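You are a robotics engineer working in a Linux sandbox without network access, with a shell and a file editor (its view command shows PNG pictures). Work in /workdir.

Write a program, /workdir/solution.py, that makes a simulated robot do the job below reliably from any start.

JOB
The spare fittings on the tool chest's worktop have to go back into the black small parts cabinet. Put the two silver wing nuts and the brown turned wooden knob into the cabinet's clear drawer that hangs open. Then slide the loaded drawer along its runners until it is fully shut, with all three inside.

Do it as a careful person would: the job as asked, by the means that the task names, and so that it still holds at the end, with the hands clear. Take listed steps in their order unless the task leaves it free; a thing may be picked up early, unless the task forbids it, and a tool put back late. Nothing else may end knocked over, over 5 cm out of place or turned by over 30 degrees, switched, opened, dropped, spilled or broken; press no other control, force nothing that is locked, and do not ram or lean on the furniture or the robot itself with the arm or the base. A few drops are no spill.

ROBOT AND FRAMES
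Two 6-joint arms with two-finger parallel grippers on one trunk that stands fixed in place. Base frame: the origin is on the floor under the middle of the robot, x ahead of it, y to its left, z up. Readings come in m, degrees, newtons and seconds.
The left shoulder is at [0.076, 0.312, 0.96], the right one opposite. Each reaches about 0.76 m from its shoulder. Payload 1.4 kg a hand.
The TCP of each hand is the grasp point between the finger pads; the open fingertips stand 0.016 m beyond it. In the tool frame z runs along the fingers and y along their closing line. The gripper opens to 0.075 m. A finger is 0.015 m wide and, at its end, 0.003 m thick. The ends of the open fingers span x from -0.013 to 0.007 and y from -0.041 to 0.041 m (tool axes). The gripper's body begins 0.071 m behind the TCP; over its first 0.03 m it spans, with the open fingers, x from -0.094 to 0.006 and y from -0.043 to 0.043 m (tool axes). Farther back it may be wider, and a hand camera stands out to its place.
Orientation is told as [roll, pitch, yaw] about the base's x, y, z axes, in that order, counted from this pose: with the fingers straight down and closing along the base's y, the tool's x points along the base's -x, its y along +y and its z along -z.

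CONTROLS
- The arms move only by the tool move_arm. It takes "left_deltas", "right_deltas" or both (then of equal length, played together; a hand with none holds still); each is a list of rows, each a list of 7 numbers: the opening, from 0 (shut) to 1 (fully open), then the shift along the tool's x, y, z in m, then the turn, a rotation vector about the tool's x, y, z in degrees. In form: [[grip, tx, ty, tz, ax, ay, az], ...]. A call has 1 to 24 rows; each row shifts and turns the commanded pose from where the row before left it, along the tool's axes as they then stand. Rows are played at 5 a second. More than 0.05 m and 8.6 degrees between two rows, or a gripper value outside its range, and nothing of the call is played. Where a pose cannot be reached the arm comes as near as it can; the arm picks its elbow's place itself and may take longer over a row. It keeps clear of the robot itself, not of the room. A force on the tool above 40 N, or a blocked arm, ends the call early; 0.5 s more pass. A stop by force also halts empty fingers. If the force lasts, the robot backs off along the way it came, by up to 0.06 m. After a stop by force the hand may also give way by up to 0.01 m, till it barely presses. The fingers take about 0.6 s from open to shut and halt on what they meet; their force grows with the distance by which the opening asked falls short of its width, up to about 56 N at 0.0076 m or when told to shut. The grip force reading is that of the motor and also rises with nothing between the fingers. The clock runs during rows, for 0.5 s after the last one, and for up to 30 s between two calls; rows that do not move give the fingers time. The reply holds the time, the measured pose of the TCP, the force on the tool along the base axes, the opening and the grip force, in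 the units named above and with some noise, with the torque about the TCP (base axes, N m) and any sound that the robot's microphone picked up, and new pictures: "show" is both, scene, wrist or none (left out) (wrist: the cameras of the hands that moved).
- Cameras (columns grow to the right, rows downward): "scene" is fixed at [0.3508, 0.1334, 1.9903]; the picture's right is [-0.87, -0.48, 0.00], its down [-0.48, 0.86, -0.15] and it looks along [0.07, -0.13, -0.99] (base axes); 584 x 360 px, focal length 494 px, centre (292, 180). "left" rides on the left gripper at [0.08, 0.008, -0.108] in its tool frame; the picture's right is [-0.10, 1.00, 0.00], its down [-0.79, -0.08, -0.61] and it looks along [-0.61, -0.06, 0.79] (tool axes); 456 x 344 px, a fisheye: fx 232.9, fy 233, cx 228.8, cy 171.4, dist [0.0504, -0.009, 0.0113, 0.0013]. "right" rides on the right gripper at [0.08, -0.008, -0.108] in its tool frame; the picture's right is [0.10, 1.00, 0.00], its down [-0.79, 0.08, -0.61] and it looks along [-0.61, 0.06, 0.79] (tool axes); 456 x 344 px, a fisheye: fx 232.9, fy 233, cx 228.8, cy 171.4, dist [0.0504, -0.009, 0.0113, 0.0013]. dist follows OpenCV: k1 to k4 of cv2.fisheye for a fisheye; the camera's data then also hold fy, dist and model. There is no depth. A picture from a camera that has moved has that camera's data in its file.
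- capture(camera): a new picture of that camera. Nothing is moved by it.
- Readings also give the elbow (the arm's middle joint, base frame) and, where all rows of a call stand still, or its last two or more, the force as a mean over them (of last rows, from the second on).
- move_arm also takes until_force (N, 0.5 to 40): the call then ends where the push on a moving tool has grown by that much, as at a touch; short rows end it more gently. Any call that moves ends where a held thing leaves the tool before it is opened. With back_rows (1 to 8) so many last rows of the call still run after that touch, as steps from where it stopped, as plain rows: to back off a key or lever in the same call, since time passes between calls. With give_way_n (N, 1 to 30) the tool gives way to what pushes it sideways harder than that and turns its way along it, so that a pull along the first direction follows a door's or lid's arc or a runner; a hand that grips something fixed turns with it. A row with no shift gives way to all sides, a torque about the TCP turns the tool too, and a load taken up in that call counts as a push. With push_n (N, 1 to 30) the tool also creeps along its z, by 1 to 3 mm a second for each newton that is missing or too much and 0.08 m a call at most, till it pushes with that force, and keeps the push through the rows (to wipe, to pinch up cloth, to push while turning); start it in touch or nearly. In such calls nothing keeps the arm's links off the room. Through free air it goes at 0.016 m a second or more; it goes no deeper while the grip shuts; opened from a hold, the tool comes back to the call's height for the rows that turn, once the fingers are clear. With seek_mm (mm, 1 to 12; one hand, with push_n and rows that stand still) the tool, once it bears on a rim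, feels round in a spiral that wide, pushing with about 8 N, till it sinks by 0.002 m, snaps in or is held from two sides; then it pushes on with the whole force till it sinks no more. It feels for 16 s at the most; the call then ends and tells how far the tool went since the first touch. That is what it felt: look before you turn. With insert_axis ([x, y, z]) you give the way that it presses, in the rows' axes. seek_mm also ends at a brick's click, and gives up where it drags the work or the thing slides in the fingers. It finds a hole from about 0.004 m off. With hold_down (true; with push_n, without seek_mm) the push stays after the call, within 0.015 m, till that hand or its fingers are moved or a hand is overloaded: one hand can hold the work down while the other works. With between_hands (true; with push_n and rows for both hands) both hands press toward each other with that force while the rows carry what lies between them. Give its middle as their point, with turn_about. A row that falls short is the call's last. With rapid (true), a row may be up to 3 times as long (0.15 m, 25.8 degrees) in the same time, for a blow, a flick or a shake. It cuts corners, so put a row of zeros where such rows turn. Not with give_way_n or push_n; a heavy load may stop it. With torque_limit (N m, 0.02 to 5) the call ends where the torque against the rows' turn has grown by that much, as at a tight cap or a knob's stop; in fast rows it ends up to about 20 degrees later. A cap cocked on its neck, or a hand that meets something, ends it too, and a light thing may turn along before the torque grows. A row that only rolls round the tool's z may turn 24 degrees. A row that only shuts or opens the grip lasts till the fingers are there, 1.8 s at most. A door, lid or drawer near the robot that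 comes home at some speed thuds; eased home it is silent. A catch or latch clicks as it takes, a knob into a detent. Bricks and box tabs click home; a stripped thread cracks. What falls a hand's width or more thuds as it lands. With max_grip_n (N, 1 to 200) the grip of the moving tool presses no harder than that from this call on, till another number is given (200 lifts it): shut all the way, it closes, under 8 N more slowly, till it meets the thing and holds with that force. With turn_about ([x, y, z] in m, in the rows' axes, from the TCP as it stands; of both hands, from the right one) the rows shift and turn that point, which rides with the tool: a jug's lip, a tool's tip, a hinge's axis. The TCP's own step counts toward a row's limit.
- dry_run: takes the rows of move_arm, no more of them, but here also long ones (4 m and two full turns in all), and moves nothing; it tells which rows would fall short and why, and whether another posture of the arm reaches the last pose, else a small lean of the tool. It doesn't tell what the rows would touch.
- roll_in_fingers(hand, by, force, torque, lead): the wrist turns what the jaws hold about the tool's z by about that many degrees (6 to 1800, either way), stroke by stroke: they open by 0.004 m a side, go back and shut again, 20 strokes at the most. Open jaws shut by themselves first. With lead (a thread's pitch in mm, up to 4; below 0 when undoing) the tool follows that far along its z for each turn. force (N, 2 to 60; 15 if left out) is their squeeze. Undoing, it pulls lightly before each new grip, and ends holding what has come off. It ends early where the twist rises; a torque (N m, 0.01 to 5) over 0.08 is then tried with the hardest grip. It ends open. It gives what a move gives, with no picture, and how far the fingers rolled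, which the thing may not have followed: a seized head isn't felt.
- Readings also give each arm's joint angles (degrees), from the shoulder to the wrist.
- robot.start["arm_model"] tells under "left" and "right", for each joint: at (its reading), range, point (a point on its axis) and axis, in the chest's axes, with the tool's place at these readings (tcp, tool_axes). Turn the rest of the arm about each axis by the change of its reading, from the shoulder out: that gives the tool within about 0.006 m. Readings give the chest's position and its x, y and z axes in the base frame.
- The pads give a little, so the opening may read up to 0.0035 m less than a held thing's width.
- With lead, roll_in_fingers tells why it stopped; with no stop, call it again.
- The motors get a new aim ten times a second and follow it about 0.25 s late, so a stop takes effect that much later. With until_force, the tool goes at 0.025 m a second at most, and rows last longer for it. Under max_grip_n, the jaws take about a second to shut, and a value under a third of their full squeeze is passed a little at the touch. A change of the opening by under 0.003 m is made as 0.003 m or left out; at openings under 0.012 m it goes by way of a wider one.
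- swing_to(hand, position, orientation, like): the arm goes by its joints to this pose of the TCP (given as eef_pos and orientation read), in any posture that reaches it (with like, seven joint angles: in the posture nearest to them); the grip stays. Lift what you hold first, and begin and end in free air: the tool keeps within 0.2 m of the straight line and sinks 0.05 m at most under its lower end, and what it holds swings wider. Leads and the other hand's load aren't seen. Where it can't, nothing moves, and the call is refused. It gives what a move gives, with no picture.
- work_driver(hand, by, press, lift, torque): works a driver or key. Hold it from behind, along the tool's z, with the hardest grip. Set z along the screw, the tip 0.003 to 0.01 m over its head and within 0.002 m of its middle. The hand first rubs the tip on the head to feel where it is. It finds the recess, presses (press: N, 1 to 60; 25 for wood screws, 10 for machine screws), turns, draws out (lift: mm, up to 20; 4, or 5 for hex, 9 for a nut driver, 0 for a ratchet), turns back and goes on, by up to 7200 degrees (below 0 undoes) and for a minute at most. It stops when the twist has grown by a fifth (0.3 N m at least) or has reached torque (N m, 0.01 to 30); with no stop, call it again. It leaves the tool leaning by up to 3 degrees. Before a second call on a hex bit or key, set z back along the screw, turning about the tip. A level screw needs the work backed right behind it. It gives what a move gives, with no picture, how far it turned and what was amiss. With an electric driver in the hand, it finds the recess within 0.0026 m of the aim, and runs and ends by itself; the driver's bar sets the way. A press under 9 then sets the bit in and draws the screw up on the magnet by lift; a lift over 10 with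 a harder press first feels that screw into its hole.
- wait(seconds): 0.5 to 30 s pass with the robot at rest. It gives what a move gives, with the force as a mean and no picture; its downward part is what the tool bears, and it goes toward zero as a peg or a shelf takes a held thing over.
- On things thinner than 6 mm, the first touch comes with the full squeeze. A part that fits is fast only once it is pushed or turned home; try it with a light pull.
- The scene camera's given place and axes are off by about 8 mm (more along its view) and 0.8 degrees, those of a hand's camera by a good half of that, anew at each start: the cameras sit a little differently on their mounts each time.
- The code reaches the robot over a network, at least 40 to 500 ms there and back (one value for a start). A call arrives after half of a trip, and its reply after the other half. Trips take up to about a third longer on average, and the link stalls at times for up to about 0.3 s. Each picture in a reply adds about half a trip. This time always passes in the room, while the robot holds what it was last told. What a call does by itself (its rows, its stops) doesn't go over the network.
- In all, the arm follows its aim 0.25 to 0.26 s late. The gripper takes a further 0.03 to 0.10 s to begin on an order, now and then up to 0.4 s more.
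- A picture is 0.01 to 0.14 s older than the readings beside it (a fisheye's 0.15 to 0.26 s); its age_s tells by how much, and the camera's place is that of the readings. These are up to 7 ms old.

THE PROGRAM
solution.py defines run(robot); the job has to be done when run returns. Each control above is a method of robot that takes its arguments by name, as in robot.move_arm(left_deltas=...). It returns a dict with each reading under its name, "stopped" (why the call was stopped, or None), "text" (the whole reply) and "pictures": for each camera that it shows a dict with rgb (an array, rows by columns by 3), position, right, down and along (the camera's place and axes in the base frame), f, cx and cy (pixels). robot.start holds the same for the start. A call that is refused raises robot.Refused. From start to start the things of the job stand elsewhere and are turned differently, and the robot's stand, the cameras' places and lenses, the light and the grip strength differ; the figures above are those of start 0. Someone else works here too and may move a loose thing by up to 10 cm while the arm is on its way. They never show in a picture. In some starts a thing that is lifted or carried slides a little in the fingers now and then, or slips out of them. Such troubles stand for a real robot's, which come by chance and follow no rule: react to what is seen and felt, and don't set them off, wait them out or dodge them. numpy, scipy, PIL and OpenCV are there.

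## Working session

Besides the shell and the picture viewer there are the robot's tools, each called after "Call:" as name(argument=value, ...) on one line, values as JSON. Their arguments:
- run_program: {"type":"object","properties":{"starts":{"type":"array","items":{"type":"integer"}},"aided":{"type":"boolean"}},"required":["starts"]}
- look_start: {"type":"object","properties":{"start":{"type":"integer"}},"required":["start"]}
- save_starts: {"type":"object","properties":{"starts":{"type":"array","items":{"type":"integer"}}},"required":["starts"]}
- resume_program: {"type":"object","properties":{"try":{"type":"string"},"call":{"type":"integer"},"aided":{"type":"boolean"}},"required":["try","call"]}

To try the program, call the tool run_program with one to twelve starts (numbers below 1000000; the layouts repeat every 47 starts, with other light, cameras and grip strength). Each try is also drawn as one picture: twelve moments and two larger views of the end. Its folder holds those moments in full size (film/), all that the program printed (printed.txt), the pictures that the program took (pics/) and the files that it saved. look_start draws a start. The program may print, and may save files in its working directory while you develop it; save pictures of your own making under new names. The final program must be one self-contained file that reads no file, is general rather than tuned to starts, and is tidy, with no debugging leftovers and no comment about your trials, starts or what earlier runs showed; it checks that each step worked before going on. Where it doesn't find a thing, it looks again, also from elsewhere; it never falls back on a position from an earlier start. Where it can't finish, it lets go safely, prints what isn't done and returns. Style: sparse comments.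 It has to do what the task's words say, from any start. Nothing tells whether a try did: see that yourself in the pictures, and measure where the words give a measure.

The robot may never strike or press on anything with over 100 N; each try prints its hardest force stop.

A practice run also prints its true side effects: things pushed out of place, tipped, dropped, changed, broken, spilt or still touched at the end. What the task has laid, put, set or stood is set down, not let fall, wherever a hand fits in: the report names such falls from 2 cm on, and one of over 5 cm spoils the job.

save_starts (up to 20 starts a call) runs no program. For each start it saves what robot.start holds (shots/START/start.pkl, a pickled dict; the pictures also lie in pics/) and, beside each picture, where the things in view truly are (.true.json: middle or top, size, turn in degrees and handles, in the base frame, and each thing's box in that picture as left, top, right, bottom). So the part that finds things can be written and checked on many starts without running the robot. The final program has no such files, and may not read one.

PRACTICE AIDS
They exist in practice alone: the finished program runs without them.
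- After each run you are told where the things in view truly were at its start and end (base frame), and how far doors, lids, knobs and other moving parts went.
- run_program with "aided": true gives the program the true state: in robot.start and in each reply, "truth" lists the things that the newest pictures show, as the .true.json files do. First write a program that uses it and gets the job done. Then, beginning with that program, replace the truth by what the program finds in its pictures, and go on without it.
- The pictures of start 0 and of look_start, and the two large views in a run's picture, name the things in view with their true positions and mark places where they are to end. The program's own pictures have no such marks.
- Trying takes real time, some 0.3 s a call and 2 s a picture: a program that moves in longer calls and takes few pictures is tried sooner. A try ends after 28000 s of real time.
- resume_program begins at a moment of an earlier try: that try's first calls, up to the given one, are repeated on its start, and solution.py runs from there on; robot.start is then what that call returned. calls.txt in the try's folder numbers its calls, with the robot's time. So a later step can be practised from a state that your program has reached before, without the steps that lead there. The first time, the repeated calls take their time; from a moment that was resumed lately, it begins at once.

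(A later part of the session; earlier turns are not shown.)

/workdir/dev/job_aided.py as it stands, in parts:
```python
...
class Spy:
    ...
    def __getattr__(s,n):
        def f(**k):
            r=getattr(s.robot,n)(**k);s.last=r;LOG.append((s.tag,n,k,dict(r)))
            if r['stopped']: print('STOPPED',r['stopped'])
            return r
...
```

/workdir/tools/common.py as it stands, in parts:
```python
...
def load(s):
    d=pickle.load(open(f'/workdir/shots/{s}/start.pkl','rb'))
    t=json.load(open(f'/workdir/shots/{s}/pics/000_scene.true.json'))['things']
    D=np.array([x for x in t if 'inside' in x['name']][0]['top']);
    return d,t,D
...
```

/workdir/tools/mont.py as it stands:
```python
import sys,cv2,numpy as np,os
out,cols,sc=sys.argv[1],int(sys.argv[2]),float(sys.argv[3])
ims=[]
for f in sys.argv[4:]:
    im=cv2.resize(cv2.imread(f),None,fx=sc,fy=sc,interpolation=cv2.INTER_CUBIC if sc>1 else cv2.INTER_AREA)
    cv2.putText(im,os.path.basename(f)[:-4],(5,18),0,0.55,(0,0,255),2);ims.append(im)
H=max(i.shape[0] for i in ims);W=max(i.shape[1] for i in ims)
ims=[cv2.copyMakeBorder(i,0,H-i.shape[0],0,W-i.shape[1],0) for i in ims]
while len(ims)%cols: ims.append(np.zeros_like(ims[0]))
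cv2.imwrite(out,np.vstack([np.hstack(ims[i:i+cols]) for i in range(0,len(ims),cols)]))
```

Call:
run_program(starts=[0,2,11,17], aided=true)

```text
start 0: the program crashed; ended at 12 s after 6 calls; force stops 0; side effects: none; picture: runs/007_start0/film.png
truly, at the start (base frame, m): wing nut middle [0.471, 0.19, 0.88], turned 103.0 degrees; bottom right small parts cabinet drawer inside top [0.667, -0.009, 0.882], turned -90.0 degrees; wing nut middle [0.357, 0.074, 0.88], turned 71.0 degrees; turned wooden knob middle [0.562, 0.149, 0.889], turned -125.0 degrees; bottom right small parts cabinet drawer middle [0.666, -0.009, 0.93], slid to 0.1248 (shut 0.0, open 0.125); ruler middle [0.23, 0.52, 0.851], turned 0.0 degrees; sanding block middle [0.17, 0.59, 0.865], turned -10.0 degrees; eraser middle [0.359, 0.3, 0.876], turned -90.0 degrees; wax tin lid middle [0.37, 0.63, 0.881], turned -90.0 degrees; wax tin middle [0.37, 0.63, 0.866], turned -90.0 degrees; wood shaving middle [0.109, 0.667, 0.853], turned 39.0 degrees; wood shaving middle [0.285, 0.7, 0.852], turned 18.0 degrees; oil bottle cap middle [0.46, 0.77, 1.003], turned -90.0 degrees; walnut panel middle [0.15, 0.81, 0.861], turned -93.0 degrees; oil bottle middle [0.46, 0.77, 0.929], turned -90.0 degrees; leather strop middle [0.0, 0.745, 0.86], turned -90.0 degrees
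truly, at the end (base frame, m): wing nut middle [0.471, 0.19, 0.88], turned 103.0 degrees; bottom right small parts cabinet drawer inside top [0.667, -0.009, 0.882], turned -90.0 degrees; wing nut middle [0.357, 0.074, 0.88], turned 71.0 degrees; turned wooden knob middle [0.562, 0.149, 0.889], turned -125.0 degrees; bottom right small parts cabinet drawer middle [0.666, -0.009, 0.93], slid to 0.1248 (shut 0.0, open 0.125); eraser middle [0.359, 0.3, 0.876], turned -90.0 degrees; top tool chest drawer middle [0.526, 0.12, 0.744], slid to 0.0 (shut 0.0, open 0.445); top left small parts cabinet drawer middle [0.79, 0.249, 1.076], slid to 0.0 (shut 0.0, open 0.125); ruler middle [0.23, 0.52, 0.851], turned 0.0 degrees; top middle small parts cabinet drawer middle [0.79, 0.12, 1.076], slid to 0.0 (shut 0.0, open 0.125); bottom left small parts cabinet drawer middle [0.79, 0.249, 0.93], slid to 0.0 (shut 0.0, open 0.125); bottom middle small parts cabinet drawer middle [0.79, 0.12, 0.93], slid to 0.0 (shut 0.0, open 0.125)
truly, parts that move: bottom right small parts cabinet drawer slides from 0 (shut) to 125 (open) mm: 124.8 at the start, 124.8 to 124.8 on the way, 124.8 at the end; top tool chest drawer slides from 0 (shut) to 445 (open) mm: 0 at the start, 0 to 0 on the way, 0 at the end; top left small parts cabinet drawer slides from 0 (shut) to 125 (open) mm: 0 at the start, 0 to 0 on the way, 0 at the end; top middle small parts cabinet drawer slides from 0 (shut) to 125 (open) mm: 0 at the start, 0 to 0 on the way, 0 at the end; bottom left small parts cabinet drawer slides from 0 (shut) to 125 (open) mm: 0 at the start, 0 to 0 on the way, 0 at the end; bottom middle small parts cabinet drawer slides from 0 (shut) to 125 (open) mm: 0 at the start, 0 to 0 on the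 way, 0 at the end
Traceback (most recent call last):
  File "solution.py", line 679, in run
    try: work(robot)
         ~~~~^^^^^^^
  File "solution.py", line 699, in work
    go(h,joints_for(h.side,F.world((-0.3,sg*0.13,0.2)),attitude(-sg*20,38)));look(h,'survey');say('survey',h);go(h,park_joints(h.side))
                                                                             ~~~~^^^^^^^^^^^^
  File "solution.py", line 691, in look
    robot.tag=tag;v=h.look(F);robot.tag='';return v
                    ~~~~~~^^^
  File "solution.py", line 453, in look
    view = View(self.take(self.robot.capture(camera=self.side))["pictures"][self.side])
                ~~~~~~~~~^^^^^^^^^^^^^^^^^^^^^^^^^^^^^^^^^^^^^^
  File "solution.py", line 367, in take
    angles = reply[f"{self.side}_orientation"]
             ~~~~~^^^^^^^^^^^^^^^^^^^^^^^^^^^^
KeyError: 'left_orientation'

start 2: the program crashed; ended at 16 s after 7 calls; force stops 0; side effects: none; picture: runs/007_start2/film.png
truly, at the start (base frame, m): wing nut middle [0.516, 0.061, 0.88], turned -18.0 degrees; bottom right small parts cabinet drawer inside top [0.717, -0.009, 0.882], turned -90.0 degrees; wing nut middle [0.527, 0.111, 0.88], turned -63.0 degrees; turned wooden knob middle [0.531, -0.02, 0.889], turned 131.0 degrees; bottom right small parts cabinet drawer middle [0.716, -0.009, 0.93], slid to 0.1248 (shut 0.0, open 0.125); eraser middle [0.418, 0.3, 0.876], turned -90.0 degrees; ruler middle [0.28, 0.52, 0.851], turned 0.0 degrees; wax tin lid middle [0.42, 0.63, 0.881], turned -90.0 degrees; wax tin middle [0.42, 0.63, 0.866], turned -90.0 degrees; top tool chest drawer middle [0.576, 0.12, 0.744], slid to 0.0 (shut 0.0, open 0.445); second tool chest drawer middle [0.576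, 0.12, 0.609], slid to 0.0 (shut 0.0, open 0.445)
truly, at the end (base frame, m): wing nut middle [0.516, 0.061, 0.88], turned -18.0 degrees; bottom right small parts cabinet drawer inside top [0.717, -0.009, 0.882], turned -90.0 degrees; wing nut middle [0.527, 0.111, 0.88], turned -63.0 degrees; turned wooden knob middle [0.531, -0.02, 0.889], turned 131.0 degrees; bottom right small parts cabinet drawer middle [0.716, -0.009, 0.93], slid to 0.1248 (shut 0.0, open 0.125); eraser middle [0.418, 0.3, 0.876], turned -90.0 degrees; top tool chest drawer middle [0.576, 0.12, 0.744], slid to 0.0 (shut 0.0, open 0.445); top left small parts cabinet drawer middle [0.84, 0.249, 1.076], slid to 0.0 (shut 0.0, open 0.125); ruler middle [0.28, 0.52, 0.851], turned 0.0 degrees; top middle small parts cabinet drawer middle [0.84, 0.12, 1.076], slid to 0.0 (shut 0.0, open 0.125); bottom left small parts cabinet drawer middle [0.84, 0.249, 0.93], slid to 0.0 (shut 0.0, open 0.125); bottom middle small parts cabinet drawer middle [0.84, 0.12, 0.93], slid to 0.0 (shut 0.0, open 0.125); wax tin lid middle [0.42, 0.63, 0.881], turned -90.0 degrees; wax tin middle [0.42, 0.63, 0.866], turned -90.0 degrees
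truly, parts that move: bottom right small parts cabinet drawer slides from 0 (shut) to 125 (open) mm: 124.8 at the start, 124.8 to 124.8 on the way, 124.8 at the end; top tool chest drawer slides from 0 (shut) to 445 (open) mm: 0 at the start, 0 to 0 on the way, 0 at the end; second tool chest drawer slides from 0 (shut) to 445 (open) mm: 0 at the start, 0 to 0 on the way, 0 at the end; top left small parts cabinet drawer slides from 0 (shut) to 125 (open) mm: 0 at the start, 0 to 0 on the way, 0 at the end; top middle small parts cabinet drawer slides from 0 (shut) to 125 (open) mm: 0 at the start, 0 to 0 on the way, 0 at the end; bottom left small parts cabinet drawer slides from 0 (shut) to 125 (open) mm: 0 at the start, 0 to 0 on the way, 0 at the end; bottom middle small parts cabinet drawer slides from 0 (shut) to 125 (open) mm: 0 at the start, 0 to 0 on the way, 0 at the end
Traceback (most recent call last):
  File "solution.py", line 679, in run
    try: work(robot)
         ~~~~^^^^^^^
  File "solution.py", line 699, in work
    go(h,joints_for(h.side,F.world((-0.3,sg*0.13,0.2)),attitude(-sg*20,38)));look(h,'survey');say('survey',h);go(h,park_joints(h.side))
                                                                             ~~~~^^^^^^^^^^^^
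  File "solution.py", line 691, in look
    robot.tag=tag;v=h.look(F);robot.tag='';return v
                    ~~~~~~^^^
  File "solution.py", line 453, in look
    view = View(self.take(self.robot.capture(camera=self.side))["pictures"][self.side])
                ~~~~~~~~~^^^^^^^^^^^^^^^^^^^^^^^^^^^^^^^^^^^^^^
  File "solution.py", line 367, in take
    angles = reply[f"{self.side}_orientation"]
             ~~~~~^^^^^^^^^^^^^^^^^^^^^^^^^^^^
KeyError: 'left_orientation'

start 11: the program crashed; ended at 14 s after 7 calls; force stops 0; side effects: none; picture: runs/007_start11/film.png
truly, at the start (base frame, m): wing nut middle [0.57, 0.042, 0.88], turned -77.0 degrees; bottom right small parts cabinet drawer inside top [0.717, -0.009, 0.882], turned -90.0 degrees; wing nut middle [0.455, -0.103, 0.88], turned 70.0 degrees; turned wooden knob middle [0.688, -0.132, 0.889], turned -175.0 degrees; bottom right small parts cabinet drawer middle [0.716, -0.009, 0.93], slid to 0.1248 (shut 0.0, open 0.125); ruler middle [0.28, 0.52, 0.851], turned 0.0 degrees; eraser middle [0.45, 0.125, 0.876], turned -90.0 degrees; sanding block middle [0.22, 0.59, 0.865], turned -10.0 degrees; wax tin lid middle [0.42, 0.63, 0.881], turned -90.0 degrees; wax tin middle [0.42, 0.63, 0.866], turned -90.0 degrees; top tool chest drawer middle [0.576, 0.12, 0.744], slid to 0.0 (shut 0.0, open 0.445); second tool chest drawer middle [0.576, 0.12, 0.609], slid to 0.0 (shut 0.0, open 0.445)
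truly, at the end (base frame, m): wing nut middle [0.57, 0.042, 0.88], turned -77.0 degrees; bottom right small parts cabinet drawer inside top [0.717, -0.009, 0.882], turned -90.0 degrees; wing nut middle [0.455, -0.103, 0.88], turned 70.0 degrees; turned wooden knob middle [0.688, -0.132, 0.889], turned -175.0 degrees; bottom right small parts cabinet drawer middle [0.716, -0.009, 0.93], slid to 0.1248 (shut 0.0, open 0.125); eraser middle [0.45, 0.125, 0.876], turned -90.0 degrees; top tool chest drawer middle [0.576, 0.12, 0.744], slid to 0.0 (shut 0.0, open 0.445); top left small parts cabinet drawer middle [0.84, 0.249, 1.076], slid to 0.0 (shut 0.0, open 0.125); ruler middle [0.28, 0.52, 0.851], turned 0.0 degrees; top middle small parts cabinet drawer middle [0.84, 0.12, 1.076], slid to 0.0 (shut 0.0, open 0.125); bottom left small parts cabinet drawer middle [0.84, 0.249, 0.93], slid to 0.0 (shut 0.0, open 0.125); wax tin lid middle [0.42, 0.63, 0.881], turned -90.0 degrees; bottom middle small parts cabinet drawer middle [0.84, 0.12, 0.93], slid to 0.0 (shut 0.0, open 0.125); wax tin middle [0.42, 0.63, 0.866], turned -90.0 degrees
truly, parts that move: bottom right small parts cabinet drawer slides from 0 (shut) to 125 (open) mm: 124.8 at the start, 124.8 to 124.8 on the way, 124.8 at the end; top tool chest drawer slides from 0 (shut) to 445 (open) mm: 0 at the start, 0 to 0 on the way, 0 at the end; second tool chest drawer slides from 0 (shut) to 445 (open) mm: 0 at the start, 0 to 0 on the way, 0 at the end; top left small parts cabinet drawer slides from 0 (shut) to 125 (open) mm: 0 at the start, 0 to 0 on the way, 0 at the end; top middle small parts cabinet drawer slides from 0 (shut) to 125 (open) mm: 0 at the start, 0 to 0 on the way, 0 at the end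; bottom left small parts cabinet drawer slides from 0 (shut) to 125 (open) mm: 0 at the start, 0 to 0 on the way, 0 at the end; bottom middle small parts cabinet drawer slides from 0 (shut) to 125 (open) mm: 0 at the start, 0 to 0 on the way, 0 at the end
Traceback (most recent call last):
  File "solution.py", line 679, in run
    try: work(robot)
         ~~~~^^^^^^^
  File "solution.py", line 699, in work
    go(h,joints_for(h.side,F.world((-0.3,sg*0.13,0.2)),attitude(-sg*20,38)));look(h,'survey');say('survey',h);go(h,park_joints(h.side))
                                                                             ~~~~^^^^^^^^^^^^
  File "solution.py", line 691, in look
    robot.tag=tag;v=h.look(F);robot.tag='';return v
                    ~~~~~~^^^
  File "solution.py", line 453, in look
    view = View(self.take(self.robot.capture(camera=self.side))["pictures"][self.side])
                ~~~~~~~~~^^^^^^^^^^^^^^^^^^^^^^^^^^^^^^^^^^^^^^
  File "solution.py", line 367, in take
    angles = reply[f"{self.side}_orientation"]
             ~~~~~^^^^^^^^^^^^^^^^^^^^^^^^^^^^
KeyError: 'left_orientation'

start 17: the program crashed; ended at 11 s after 6 calls; force stops 0; side effects: none; picture: runs/007_start17/film.png
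truly, at the start (base frame, m): wing nut middle [0.553, 0.211, 0.88], turned -74.0 degrees; bottom right small parts cabinet drawer inside top [0.667, 0.041, 0.882], turned -90.0 degrees; wing nut middle [0.465, 0.096, 0.88], turned -23.0 degrees; turned wooden knob middle [0.626, 0.135, 0.889], turned -118.0 degrees; bottom right small parts cabinet drawer middle [0.666, 0.041, 0.93], slid to 0.1248 (shut 0.0, open 0.125); ruler middle [0.23, 0.57, 0.851], turned 0.0 degrees; sanding block middle [0.17, 0.64, 0.865], turned -10.0 degrees; wax tin lid middle [0.37, 0.68, 0.881], turned -90.0 degrees; wax tin middle [0.37, 0.68, 0.866], turned -90.0 degrees; eraser middle [0.468, 0.35, 0.876], turned -90.0 degrees; wood shaving middle [0.109, 0.717, 0.853], turned 39.0 degrees; wood shaving middle [0.285, 0.75, 0.852], turned 18.0 degrees; oil bottle cap middle [0.46, 0.82, 1.003], turned -90.0 degrees; oil bottle middle [0.46, 0.82, 0.929], turned -90.0 degrees; walnut panel middle [0.15, 0.86, 0.861], turned -93.0 degrees
truly, at the end (base frame, m): wing nut middle [0.553, 0.211, 0.88], turned -74.0 degrees; bottom right small parts cabinet drawer inside top [0.667, 0.041, 0.882], turned -90.0 degrees; wing nut middle [0.465, 0.096, 0.88], turned -23.0 degrees; turned wooden knob middle [0.626, 0.135, 0.889], turned -118.0 degrees; bottom right small parts cabinet drawer middle [0.666, 0.041, 0.93], slid to 0.1248 (shut 0.0, open 0.125); eraser middle [0.468, 0.35, 0.876], turned -90.0 degrees; top tool chest drawer middle [0.526, 0.17, 0.744], slid to 0.0 (shut 0.0, open 0.445); top left small parts cabinet drawer middle [0.79, 0.299, 1.076], slid to 0.0 (shut 0.0, open 0.125); top middle small parts cabinet drawer middle [0.79, 0.17, 1.076], slid to 0.0 (shut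 0.0, open 0.125); bottom left small parts cabinet drawer middle [0.79, 0.299, 0.93], slid to 0.0 (shut 0.0, open 0.125); bottom middle small parts cabinet drawer middle [0.79, 0.17, 0.93], slid to 0.0 (shut 0.0, open 0.125)
truly, parts that move: bottom right small parts cabinet drawer slides from 0 (shut) to 125 (open) mm: 124.8 at the start, 124.8 to 124.8 on the way, 124.8 at the end; top tool chest drawer slides from 0 (shut) to 445 (open) mm: 0 at the start, 0 to 0 on the way, 0 at the end; top left small parts cabinet drawer slides from 0 (shut) to 125 (open) mm: 0 at the start, 0 to 0 on the way, 0 at the end; top middle small parts cabinet drawer slides from 0 (shut) to 125 (open) mm: 0 at the start, 0 to 0 on the way, 0 at the end; bottom left small parts cabinet drawer slides from 0 (shut) to 125 (open) mm: 0 at the start, 0 to 0 on the way, 0 at the end; bottom middle small parts cabinet drawer slides from 0 (shut) to 125 (open) mm: 0 at the start, 0 to 0 on the way, 0 at the end
Traceback (most recent call last):
  File "solution.py", line 679, in run
    try: work(robot)
         ~~~~^^^^^^^
  File "solution.py", line 699, in work
    go(h,joints_for(h.side,F.world((-0.3,sg*0.13,0.2)),attitude(-sg*20,38)));look(h,'survey');say('survey',h);go(h,park_joints(h.side))
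                                                                             ~~~~^^^^^^^^^^^^
  File "solution.py", line 691, in look
    robot.tag=tag;v=h.look(F);robot.tag='';return v
                    ~~~~~~^^^
  File "solution.py", line 453, in look
    view = View(self.take(self.robot.capture(camera=self.side))["pictures"][self.side])
                ~~~~~~~~~^^^^^^^^^^^^^^^^^^^^^^^^^^^^^^^^^^^^^^
  File "solution.py", line 367, in take
    angles = reply[f"{self.side}_orientation"]
             ~~~~~^^^^^^^^^^^^^^^^^^^^^^^^^^^^
KeyError: 'left_orientation'
```

```bash
cd /workdir && sed -i 's/View(self.take(self.robot.capture(camera=self.side))\["pictures"\]/View(self.robot.capture(camera=self.side)["pictures"]/' src/e_hand.py && sed -i "s/r=getattr(s.robot,n)(\*\*k);s.last=r;/r=getattr(s.robot,n)(**k);s.last=r if n!='capture' else s.last;/; s/if r\['stopped'\]/if r.get('stopped')/" dev/job_aided.py && cat src/[a-f]_*.py dev/job_aided.py > solution.py && python3 - <<'E'
import pickle
L=pickle.load(open('/workdir/runs/007_start0/log.pkl','rb'))
for t,n,k,r in L[-2:]:
    print(t,n,list(r.keys()));print(r['text'][:1500])
E
```

```text
 move_arm ['stopped', 'text', 'time_s', 'left_eef_pos', 'left_orientation', 'left_force', 'left_torque', 'left_finger_gap', 'left_finger_force', 'left_joint angles', 'left_elbow', 'right_eef_pos', 'right_orientation', 'right_force', 'right_torque', 'right_finger_gap', 'right_finger_force', 'right_joint angles', 'right_elbow', "left joints allow a turn about the tool's z of", 'chest position', 'chest axes', 'truth', 'pictures']
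time_s: 11.5
left_eef_pos: [0.4172, 0.252, 1.0692]
left_orientation: [0.1, -37.6, -19.4]
left_force: [-0.8, 0.2, 0.0]
left_torque: [0.02, 0.07, 0.07]
left_finger_gap: 0.0749
left_finger_force: 0.1
left_joint angles: [5.0, -2.9, 0.0, 92.1, 54.0, 81.4, -11.4]
left_elbow: [0.067, 0.2989, 1.2242]
right_eef_pos: [0.2828, -0.3001, 1.0305]
right_orientation: [0.2, -11.9, -0.1]
right_force: [2.6, -0.1, 0.3]
right_torque: [0.03, -0.05, 0.0]
right_finger_gap: 0.0749
right_finger_force: 0.0
right_joint angles: [-0.2, -10.9, 0.0, 102.0, 77.0, 89.8, -0.1]
right_elbow: [0.0298, -0.3001, 1.2192]
left joints allow a turn about the tool's z of: [110.0, -130.0]
chest position: [-0.0, -0.0001, 0.96]
chest axes: [[1.0, 0.0, 0.0], [0.0, 1.0, 0.0], [0.0, 0.0, 1.0]]
survey capture ['stopped', 'text', 'taken', 'truth', 'pictures']
taken
```

Call:
run_program(starts=[0], aided=true)

```text
start 0: the program ran to its end; ended at 187 s after 109 calls; force stops 0; side effects: none; picture: runs/008_start0/film.png
truly, at the start (base frame, m): wing nut middle [0.471, 0.19, 0.88], turned 103.0 degrees; bottom right small parts cabinet drawer inside top [0.667, -0.009, 0.882], turned -90.0 degrees; wing nut middle [0.357, 0.074, 0.88], turned 71.0 degrees; turned wooden knob middle [0.562, 0.149, 0.889], turned -125.0 degrees; bottom right small parts cabinet drawer middle [0.666, -0.009, 0.93], slid to 0.1248 (shut 0.0, open 0.125); ruler middle [0.23, 0.52, 0.851], turned 0.0 degrees; sanding block middle [0.17, 0.59, 0.865], turned -10.0 degrees; eraser middle [0.359, 0.3, 0.876], turned -90.0 degrees; wax tin lid middle [0.37, 0.63, 0.881], turned -90.0 degrees; wax tin middle [0.37, 0.63, 0.866], turned -90.0 degrees; wood shaving middle [0.109, 0.667, 0.853], turned 39.0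 degrees; wood shaving middle [0.285, 0.7, 0.852], turned 18.0 degrees; oil bottle cap middle [0.46, 0.77, 1.003], turned -90.0 degrees; walnut panel middle [0.15, 0.81, 0.861], turned -93.0 degrees; oil bottle middle [0.46, 0.77, 0.929], turned -90.0 degrees; leather strop middle [0.0, 0.745, 0.86], turned -90.0 degrees
truly, at the end (base frame, m): wing nut middle [0.81, -0.002, 0.888], turned 167.0 degrees; bottom right small parts cabinet drawer inside top [0.792, -0.009, 0.882], turned -90.0 degrees; wing nut middle [0.804, -0.049, 0.887], turned -156.0 degrees; turned wooden knob middle [0.488, 0.114, 0.889], turned -129.0 degrees; bottom right small parts cabinet drawer middle [0.79, -0.009, 0.93], slid to -0.0 (shut 0.0, open 0.125); eraser middle [0.359, 0.3, 0.876], turned -90.0 degrees
truly, parts that move: bottom right small parts cabinet drawer slides from 0 (shut) to 125 (open) mm: 124.8 at the start, -0 to 124.8 on the way, -0 at the end; top tool chest drawer slides from 0 (shut) to 445 (open) mm: 0 at the start, 0 to 0 on the way, 0 at the end; top left small parts cabinet drawer slides from 0 (shut) to 125 (open) mm: 0 at the start, 0 to 0 on the way, 0 at the end; top middle small parts cabinet drawer slides from 0 (shut) to 125 (open) mm: 0 at the start, 0 to 0 on the way, 0 at the end; bottom left small parts cabinet drawer slides from 0 (shut) to 125 (open) mm: 0 at the start, 0 to 0 on the way, 0 at the end; bottom middle small parts cabinet drawer slides from 0 (shut) to 125 (open) mm: 0 at the start, 0 to 0 on the way, 0 at the end; top right small parts cabinet drawer slides from 0 (shut) to 125 (open) mm: 0 at the start, 0 to 0 on the way, 0 at the end; second tool chest drawer slides from 0 (shut) to 445 (open) mm: 0 at the start, 0 to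 0 on the way, 0 at the end
.8]
 141.7 out      l p [ 0.6539 -0.0094  1.0543] miss [  0.9  -0.4 -10.9] lead [-0.9  0.4 10.9] err [-2.8  2.6 -7.5] [ 1.1  2.2 -0.5] gap 0.0304 F [ 6.7 -4.1  1.7]
push 0.0 [0.7022 0.021  0.9852] [-29.9868  34.6244  45.178   -1.337   29.6656  -4.5915]
 159.9 front    l p [0.5411 0.0256 0.9875] miss None lead [ 1.4 -3.4 -1.8] err [-3.4  3.8 -7. ] [ 1.2  2.5 -0. ] gap 0.0 F [-2.2  2.5  0.9]
 164.8 push     l p [0.6804 0.0213 0.9914] miss [-21.8   0.3   6.1] lead [ 1.8 -0.3 -6.1] err [-3.4  3.8 -7. ] [ 1.2  2.5 -0. ] gap 0.0 F [-6.6  3.8  0. ]
 164.8 push     l p [0.6812 0.0171 0.9926] miss [-21.   -3.9   7.4] lead [ 1.8 -0.3 -6.1] err [-0.5  0.6 -5.8] [2.1 2.3 0. ] gap 0.0 F [-6.6  3.8  0. ]
 166.0 push     l p [0.6845 0.0165 0.9922] miss [-17.7  -4.5   7. ] lead [ 1.5  0.3 -5.7] err [-0.5  0.6 -5.8] [2.1 2.3 0. ] gap 0.0 F [-8.9  5.  -1.3]
 166.9 push     l p [0.6875 0.0163 0.9928] miss [-14.7  -4.7   7.6] lead [ 1.5  0.5 -6.3] err [-0.5  0.6 -5.8] [2.1 2.3 0. ] gap 0.0 F [-6.7  3.9 -0.3]
 167.9 push     l p [0.6891 0.0161 0.9927] miss [-13.1  -4.9   7.5] lead [ 2.9  0.7 -6.2] err [-0.5  0.6 -5.8] [2.1 2.3 0. ] gap 0.0 F [-7.3  3.3  0.1]
 168.9 push     l p [0.6928 0.016  0.993 ] miss [-9.4 -5.   7.8] lead [ 2.2  0.8 -6.5] err [-0.5  0.6 -5.8] [2.1 2.3 0. ] gap 0.0 F [-9.5  3.6 -0.5]
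 169.9 push     l p [0.6965 0.0167 0.993 ] miss [-5.7 -4.3  7.8] lead [ 1.5  0.1 -6.5] err [-0.5  0.6 -5.8] [2.1 2.3 0. ] gap 0.0 F [-8.4  3.8 -0.6]
 170.9 push     l p [0.6978 0.0165 0.9932] miss [-4.4 -4.5  8. ] lead [ 3.2  0.3 -6.7] err [-0.5  0.6 -5.8] [2.1 2.3 0. ] gap 0.0 F [-9.9  4.5 -1.5]
 171.9 push     l p [0.6981 0.0164 0.9932] miss [-4.1 -4.6  8. ] lead [ 5.9  0.4 -6.7] err [-0.5  0.6 -5.8] [2.1 2.3 0. ] gap 0.0 F [-12.9   5.8   0.5]
 172.9 push     l p [0.6987 0.0163 0.9929] miss [-3.5 -4.7  7.7] lead [ 8.3  0.5 -6.4] err [-0.5  0.6 -5.8] [2.1 2.3 0. ] gap 0.0 F [-17.3   7.2   1. ]
 173.9 push     l p [0.6989 0.0164 0.9929] miss [-3.3 -4.6  7.7] lead [11.1  0.4 -6.4] err [-0.5  0.6 -5.8] [2.1 2.3 0. ] gap 0.0 F [-21.5   9.1   1.5]
 174.9 push     l p [0.6992 0.0165 0.9929] miss [-3.  -4.5  7.7] lead [13.8  0.3 -6.4] err [-0.5  0.6 -5.8] [2.1 2.3 0. ] gap 0.0 F [-21.3   7.2   2.8]
 175.9 push     l p [0.6994 0.0163 0.9928] miss [-2.8 -4.7  7.6] lead [16.6  0.5 -6.3] err [-0.5  0.6 -5.8] [2.1 2.3 0. ] gap 0.0 F [-23.1   6.6   2.3]
 178.0 back     l p [0.6541 0.0243 0.9852] miss None lead [-1.9 -3.3 10. ] err [-1.  -0.8 -5.1] [2.2 2.4 0.2] gap 0.0 F [ 5.3 -2.7 -0.1]
```

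```bash
cd /workdir && cat runs/008_start0/printed.txt | head -40; ls runs/008_start0/pics | head -80 | tr '\n' ' '
```

```text
  11.4 survey   l p [0.4107 0.253  1.0662] miss None lead [ 2.4 -1.7  1.2] err [-5.   0.8 -2.6] [1.2 1.2 0.1] gap 0.0749 F [-2.7  0.9 -2.1]
  19.5 survey   r p [ 0.4144 -0.0227  1.0604] miss None lead [ 0.9  1.9 -2.6] err [ -9.2  -6.3 -12.2] [1.7 4.3 0.2] gap 0.0749 F [-3.7 -4.  -4.4]
knob [0.562 0.149 0.882] 0.0 cost 0.09092252378748984 room 0.03203187424335699 w 0.015 [-16.2491  44.2451  42.4553  67.9846  -3.1446   7.088 ]
  27.9 pre      l p [0.542  0.161  1.0088] miss [2.5 2.  6.2] lead [ 0.4 -1.8 -5.8] err [-2.2  1.9 -2.2] [ 1.3  1.5 -0.2] gap 0.0378 F [ 4.8 -1.8  2.1]
  31.4 near     l p [0.553  0.1542 0.9353] miss [ 0.9  0.8 -2.7] lead [-0.1 -2.3  7.8] err [-1.9  1.9 -2.7] [ 1.3  1.6 -0.3] gap 0.0378 F [ 6.7 -1.7  1.9]
  33.4 at       l p [0.557  0.1525 0.9198] miss [0.3 1.1 5.3] lead [-0.4 -1.1 -5.3] err [-1.9  1.9 -2.7] [ 1.3  1.6 -0.3] gap 0.0378 F [1.4 0.  1.2]
  35.4 at       l p [0.5559 0.151  0.9142] miss [-0.8 -0.4 -0.4] lead [ 1.8 -0.4 -3.5] err [-2.   1.6 -1.9] [ 1.2  1.6 -0.4] gap 0.0378 F [-5.7  2.8 -1.8]
  37.8 shut     l p [0.5573 0.1505 0.9151] miss [ 0.6 -0.9  0.5] lead [ 0.4  0.1 -4.4] err [-2.   1.6 -1.9] [ 1.2  1.6 -0.4] gap 0.0 F [-3.2  1.4 -1.2]
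  40.4 lift     l p [0.5389 0.1572 1.0021] miss None lead [0.7 0.5 0.8] err [-1.5  0.3 -1.6] [ 1.2  1.7 -0.7] gap 0.0 F [-5.2  1.8 -2.9]
  46.4 over     l p [ 0.6542 -0.0034  1.0767] miss [ 1.2  5.6 -1.9] lead [ 0.9 -3.6 -4. ] err [-0.7  3.1 -7.5] [ 1.1  2.6 -0. ] gap 0.0 F [-3.1  2.6 -1.1]
  49.2 in       l p [ 0.6523 -0.0073  1.0155] miss [-0.7  1.7  6.5] lead [ 0.7 -1.7 -6.5] err [-0.7  3.1 -7.5] [ 1.1  2.6 -0. ] gap 0.0 F [-3.8  3.2 -1. ]
  50.3 in       l p [ 0.6522 -0.0087  1.0098] miss [-0.8  0.3  0.8] lead [ 1.1 -1.7 -5.8] err [-1.3  3.1 -6. ] [1.2 2.4 0.1] gap 0.0 F [-14.1   7.4  -3.7]
  55.2 out      l p [ 0.6552 -0.0085  1.0622] miss [  2.2   0.5 -16.4] lead [-2.2 -0.5 16.4] err [-1.1  3.3 -7.5] [1.2 2.4 0.1] gap 0.0331 F [ 4.  -1.3 -0.1]
nut [0.471 0.19  0.875] 103.0 cost 0.21689752332959292 room 0.09586262399539759 w 0.012 [-15.505   55.0293  64.6122  74.6249 -10.5275  60.961 ]
  69.6 pre      l p [0.4666 0.2033 0.9829] miss [-1.4  0.2  4.5] lead [ 1.9 -1.  -0.6] err [-0.3  2.7 -3.6] [ 1.1  0.4 -0.8] gap 0.0331 F [-5.5  1.5 -2.5]
  73.0 near     l p [0.4694 0.1971 0.9132] miss [-0.2  0.7  0.4] lead [-1.2 -1.  -3.5] err [-0.6  2.7 -3.4] [ 1.1  0.4 -0.8] gap 0.0331 F [-2.4  0.5 -0.1]
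  74.9 at       l p [0.4722 0.194  0.8954] miss [2.1 0.1 6.5] lead [-2.1 -0.1 -6.5] err [-0.6  2.7 -3.4] [ 1.1  0.4 -0.8] gap 0.0331 F [0.8 0.  0.9]
  78.9 at       l p [0.4697 0.1947 0.8862] miss [-0.4  0.8 -2.7] lead [ 0.5 -2.9  4.9] err [-0.5  2.9 -3.4] [ 1.1  0.5 -0.7] gap 0.0331 F [-0.5  0.1 -1.6]
  80.9 shut     l p [0.4696 0.1945 0.8865] miss [-0.5  0.6 -2.4] lead [ 0.6 -2.7  4.6] err [-0.5  2.9 -3.4] [ 1.1  0.5 -0.7] gap 0.0113 F [-2.4  1.7  0.4]
  83.5 lift     l p [0.467  0.2016 0.9816] miss None lead [ 0.9  0.4 -2.3] err [-0.3  1.8 -2.5] [ 1.   0.5 -1.3] gap 0.0113 F [-5.6  1.3 -3.1]
  91.2 over     l p [ 0.6518 -0.0021  1.0572] miss [-1.2  6.9 -8. ] lead [ 2.3 -3.1  2.1] err [-1.1  5.6 -8.4] [ 1.5  1.6 -0.2] gap 0.0113 F [-8.3  3.8 -2.5]
  93.7 in       l p [ 0.6533 -0.006   1.0148] miss [0.3 3.  5.8] lead [-0.3 -3.  -5.8] err [-1.1  5.6 -8.4] [ 1.5  1.6 -0.2] gap 0.0113 F [ 2.3 -1.5  0.8]
  94.7 in       l p [ 0.6537 -0.0078  1.0083] miss [ 0.7  1.2 -0.7] lead [-1.  -4.2 -5.1] err [-1.1  5.6 -8.4] [ 1.5  1.6 -0.2] gap 0.0113 F [-13.3   8.1  -3.7]
  98.5 out      l p [ 0.6541 -0.0085  1.0517] miss [  1.1   0.5 -13.5] lead [-1.  -0.5 13.5] err [-1.3  6.3 -7.8] [ 1.5  1.7 -0.3] gap 0.0304 F [-9.3  4.6 -5.6]
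nut [0.357 0.074 0.875] 71.0 cost 0.5147960281538563 room 0.11650280359694891 w 0.012 [-37.9091  66.2503  81.6757  70.6341 -11.3436  70.6994]
 115.2 pre      l p [0.3587 0.0879 0.9824] miss [-2.7  1.2  4. ] lead [-1.4 -2.1 -0.3] err [-4.   3.1 -4.1] [ 0.4  1.  -1. ] gap 0.0343 F [-3.2  2.4 -1.2]
 118.6 near     l p [0.3591 0.0796 0.9114] miss [ 0.  -0.6 -1.4] lead [-0.8  1.  -3.7] err [-4.   3.1 -4.1] [ 0.4  1.  -1. ] gap 0.0343 F [-4.2  4.3 -0.9]
 120.6 at       l p [0.3586 0.0781 0.8916] miss [0.2 0.2 2.7] lead [-0.2 -0.2 -2.7] err [-4.   3.1 -4.1] [ 0.4  1.  -1. ] gap 0.0343 F [ 3.8 -2.   1.3]
 122.6 at       l p [0.3568 0.0772 0.8914] miss [-1.5 -0.6  2.5] lead [-2.  1. -4.] err [-5.8  1.5 -1.4] [ 0.7  1.1 -0.4] gap 0.0343 F [-0.6  0.1  0. ]
 124.6 shut     l p [0.3563 0.0771 0.8905] miss [-2.  -0.7  1.6] lead [-1.5  1.1 -3.1] err [-5.8  1.5 -1.4] [ 0.7  1.1 -0.4] gap 0.0113 F [-0.9  2.2  0.9]
 127.2 lift     l p [0.3605 0.0849 0.9752] miss None lead [0.9 1.9 3. ] err [-5.9  1.6 -1.6] [ 0.9  0.9 -0.8] gap 0.0113 F [-0.9  0.4 -1.4]
 135.5 over     l p [ 0.6539 -0.0095  1.0622] miss [ 0.9 -0.5 -3. ] lead [ 2.  -0.  -2.9] err [-3.1  2.4 -7.5] [ 1.   2.1 -0.7] gap 0.0113 F [-9.2  3.6 -4.7]
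 137.9 in       l p [ 0.6532 -0.0096  1.0086] miss [ 0.2 -0.6 -0.4] lead [-0.2  0.6  0.4] err [-3.1  2.4 -7.5] [ 1.   2.1 -0.7] gap 0.0113 F [ 2.9 -1.8  1.8]
 137.9 in       l p [ 0.6534 -0.0094  1.0085] miss [ 0.4 -0.4 -0.5] lead [-0.2  0.6  0.4] err [-3.   2.8 -7.6] [ 1.1  2.2 -0.6] gap 0.0113 F [ 2.9 -1.8  1.8]
 141.7 out      l p [ 0.6539 -0.0094  1.0543] miss [  0.9  -0.4 -10.9] lead [-0.9  0.4 10.9] err [-2.8  2.6 -7.5] [ 1.1  2.2 -0.5] gap 0.0304 F [ 6.7 -4.1  1.7]
push 0.0 [0.7022 0.021  0.9852] [-29.9868  34.6244  45.178   -1.337   29.6656  -4.5915]
 159.9 front    l p [0.5411 0.0256 0.9875] miss None lead [ 1.4 -3.4 -1.8] err [-3.4  3.8 -7. ] [ 1.2  2.5 -0. ] gap 0.0 F [-2.2  2.5  0.9]
 164.8 push     l p [0.6804 0.0213 0.9914] miss [-21.8   0.3   6.1] lead [ 1.8 -0.3 -6.1] err [-3.4  3.8 -7. ] [ 1.2  2.5 -0. ] gap 0.0 F [-6.6  3.8  0. ]
 164.8 push     l p [0.6812 0.0171 0.9926] miss [-21.   -3.9   7.4] lead [ 1.8 -0.3 -6.1] err [-0.5  0.6 -5.8] [2.1 2.3 0. ] gap 0.0 F [-6.6  3.8  0. ]
 166.0 push     l p [0.6845 0.0165 0.9922] miss [-17.7  -4.5   7. ] lead [ 1.5  0.3 -5.7] err [-0.5  0.6 -5.8] [2.1 2.3 0. ] gap 0.0 F [-8.9  5.  -1.3]
000_left.json 000_left.png 000_right.json 000_right.png 000_scene.json 000_scene.png 005_scene.json 005_scene.png 007_left.json 007_left.png 011_right.json 011_right.png 015_left.json 015_left.png 019_left.json 019_left.png 024_left.json 024_left.png 027_left.json 027_left.png 032_left.json 032_left.png 035_left.json 035_left.png 038_left.json 038_left.png 043_scene.json 043_scene.png 047_left.json 047_left.png 051_left.json 051_left.png 058_left.json 058_left.png 061_left.json 061_left.png 065_left.json 065_left.png 069_left.json 069_left.png 071_left.json 071_left.png 076_scene.json 076_scene.png 080_left.json 080_left.png 083_left.json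 083_left.png 088_left.json 088_left.png 091_left.json 091_left.png 095_left.json 095_left.png 097_left.json 097_left.png 099_left.json 099_left.png 105_scene.json 105_scene.png 110_left.json 110_left.png 112_left.json 112_left.png 126_left.json 126_left.png 129_left.json 129_left.png 133_scene.json 133_scene.png 
```

View /workdir/runs/008_start0/film.png

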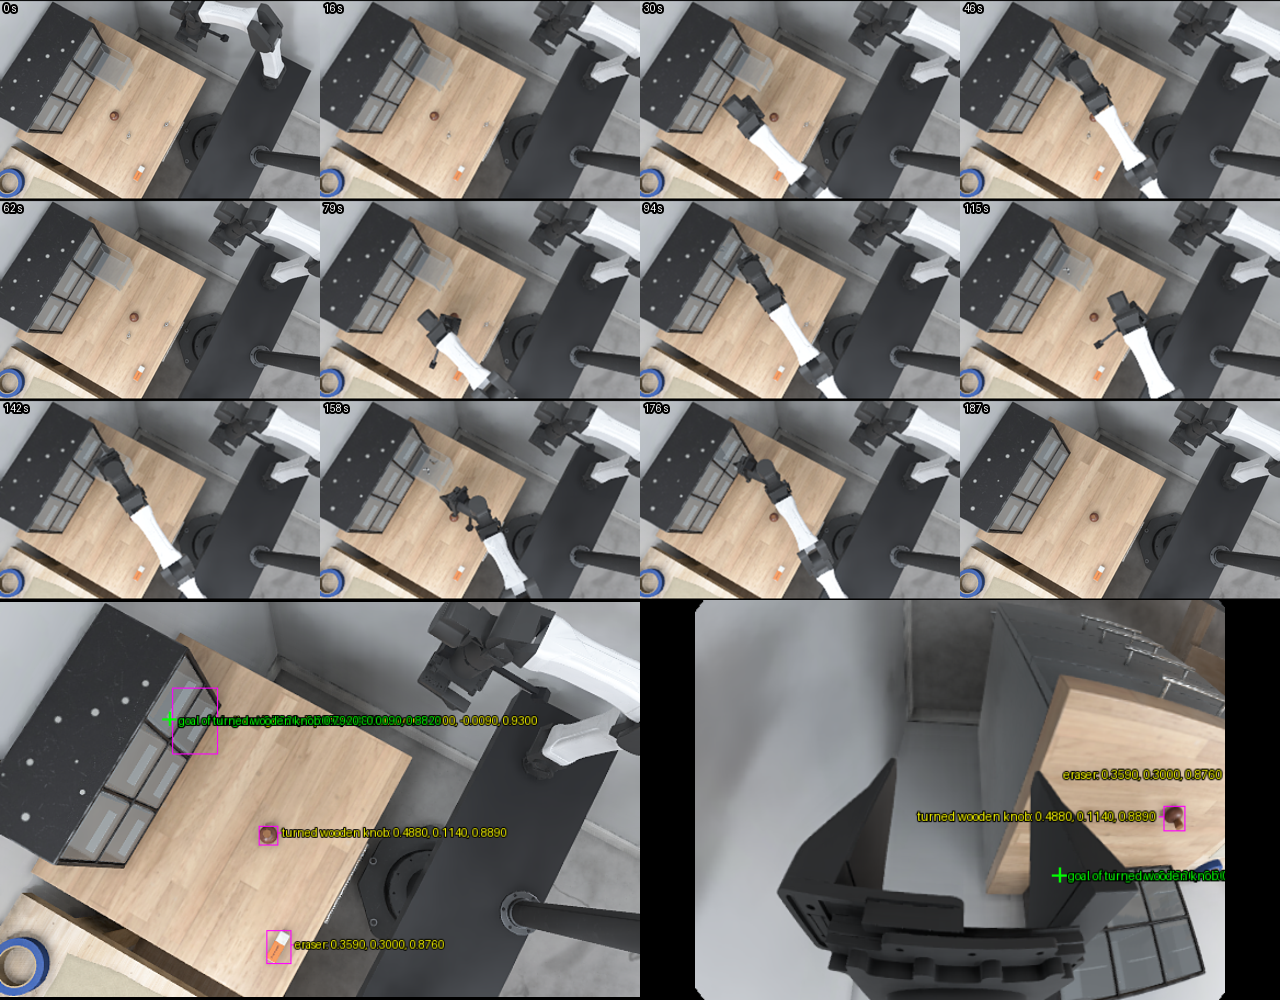

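```bash
cd /workdir && python3 tools/mont.py v/m.png 4 1 $(for n in 007_left 011_right 015_left 047_left 051_left 058_left 061_left 065_left 069_left 071_left 110_left 129_left; do echo runs/008_start0/pics/$n.png; done)
```

```text
(no output)
```

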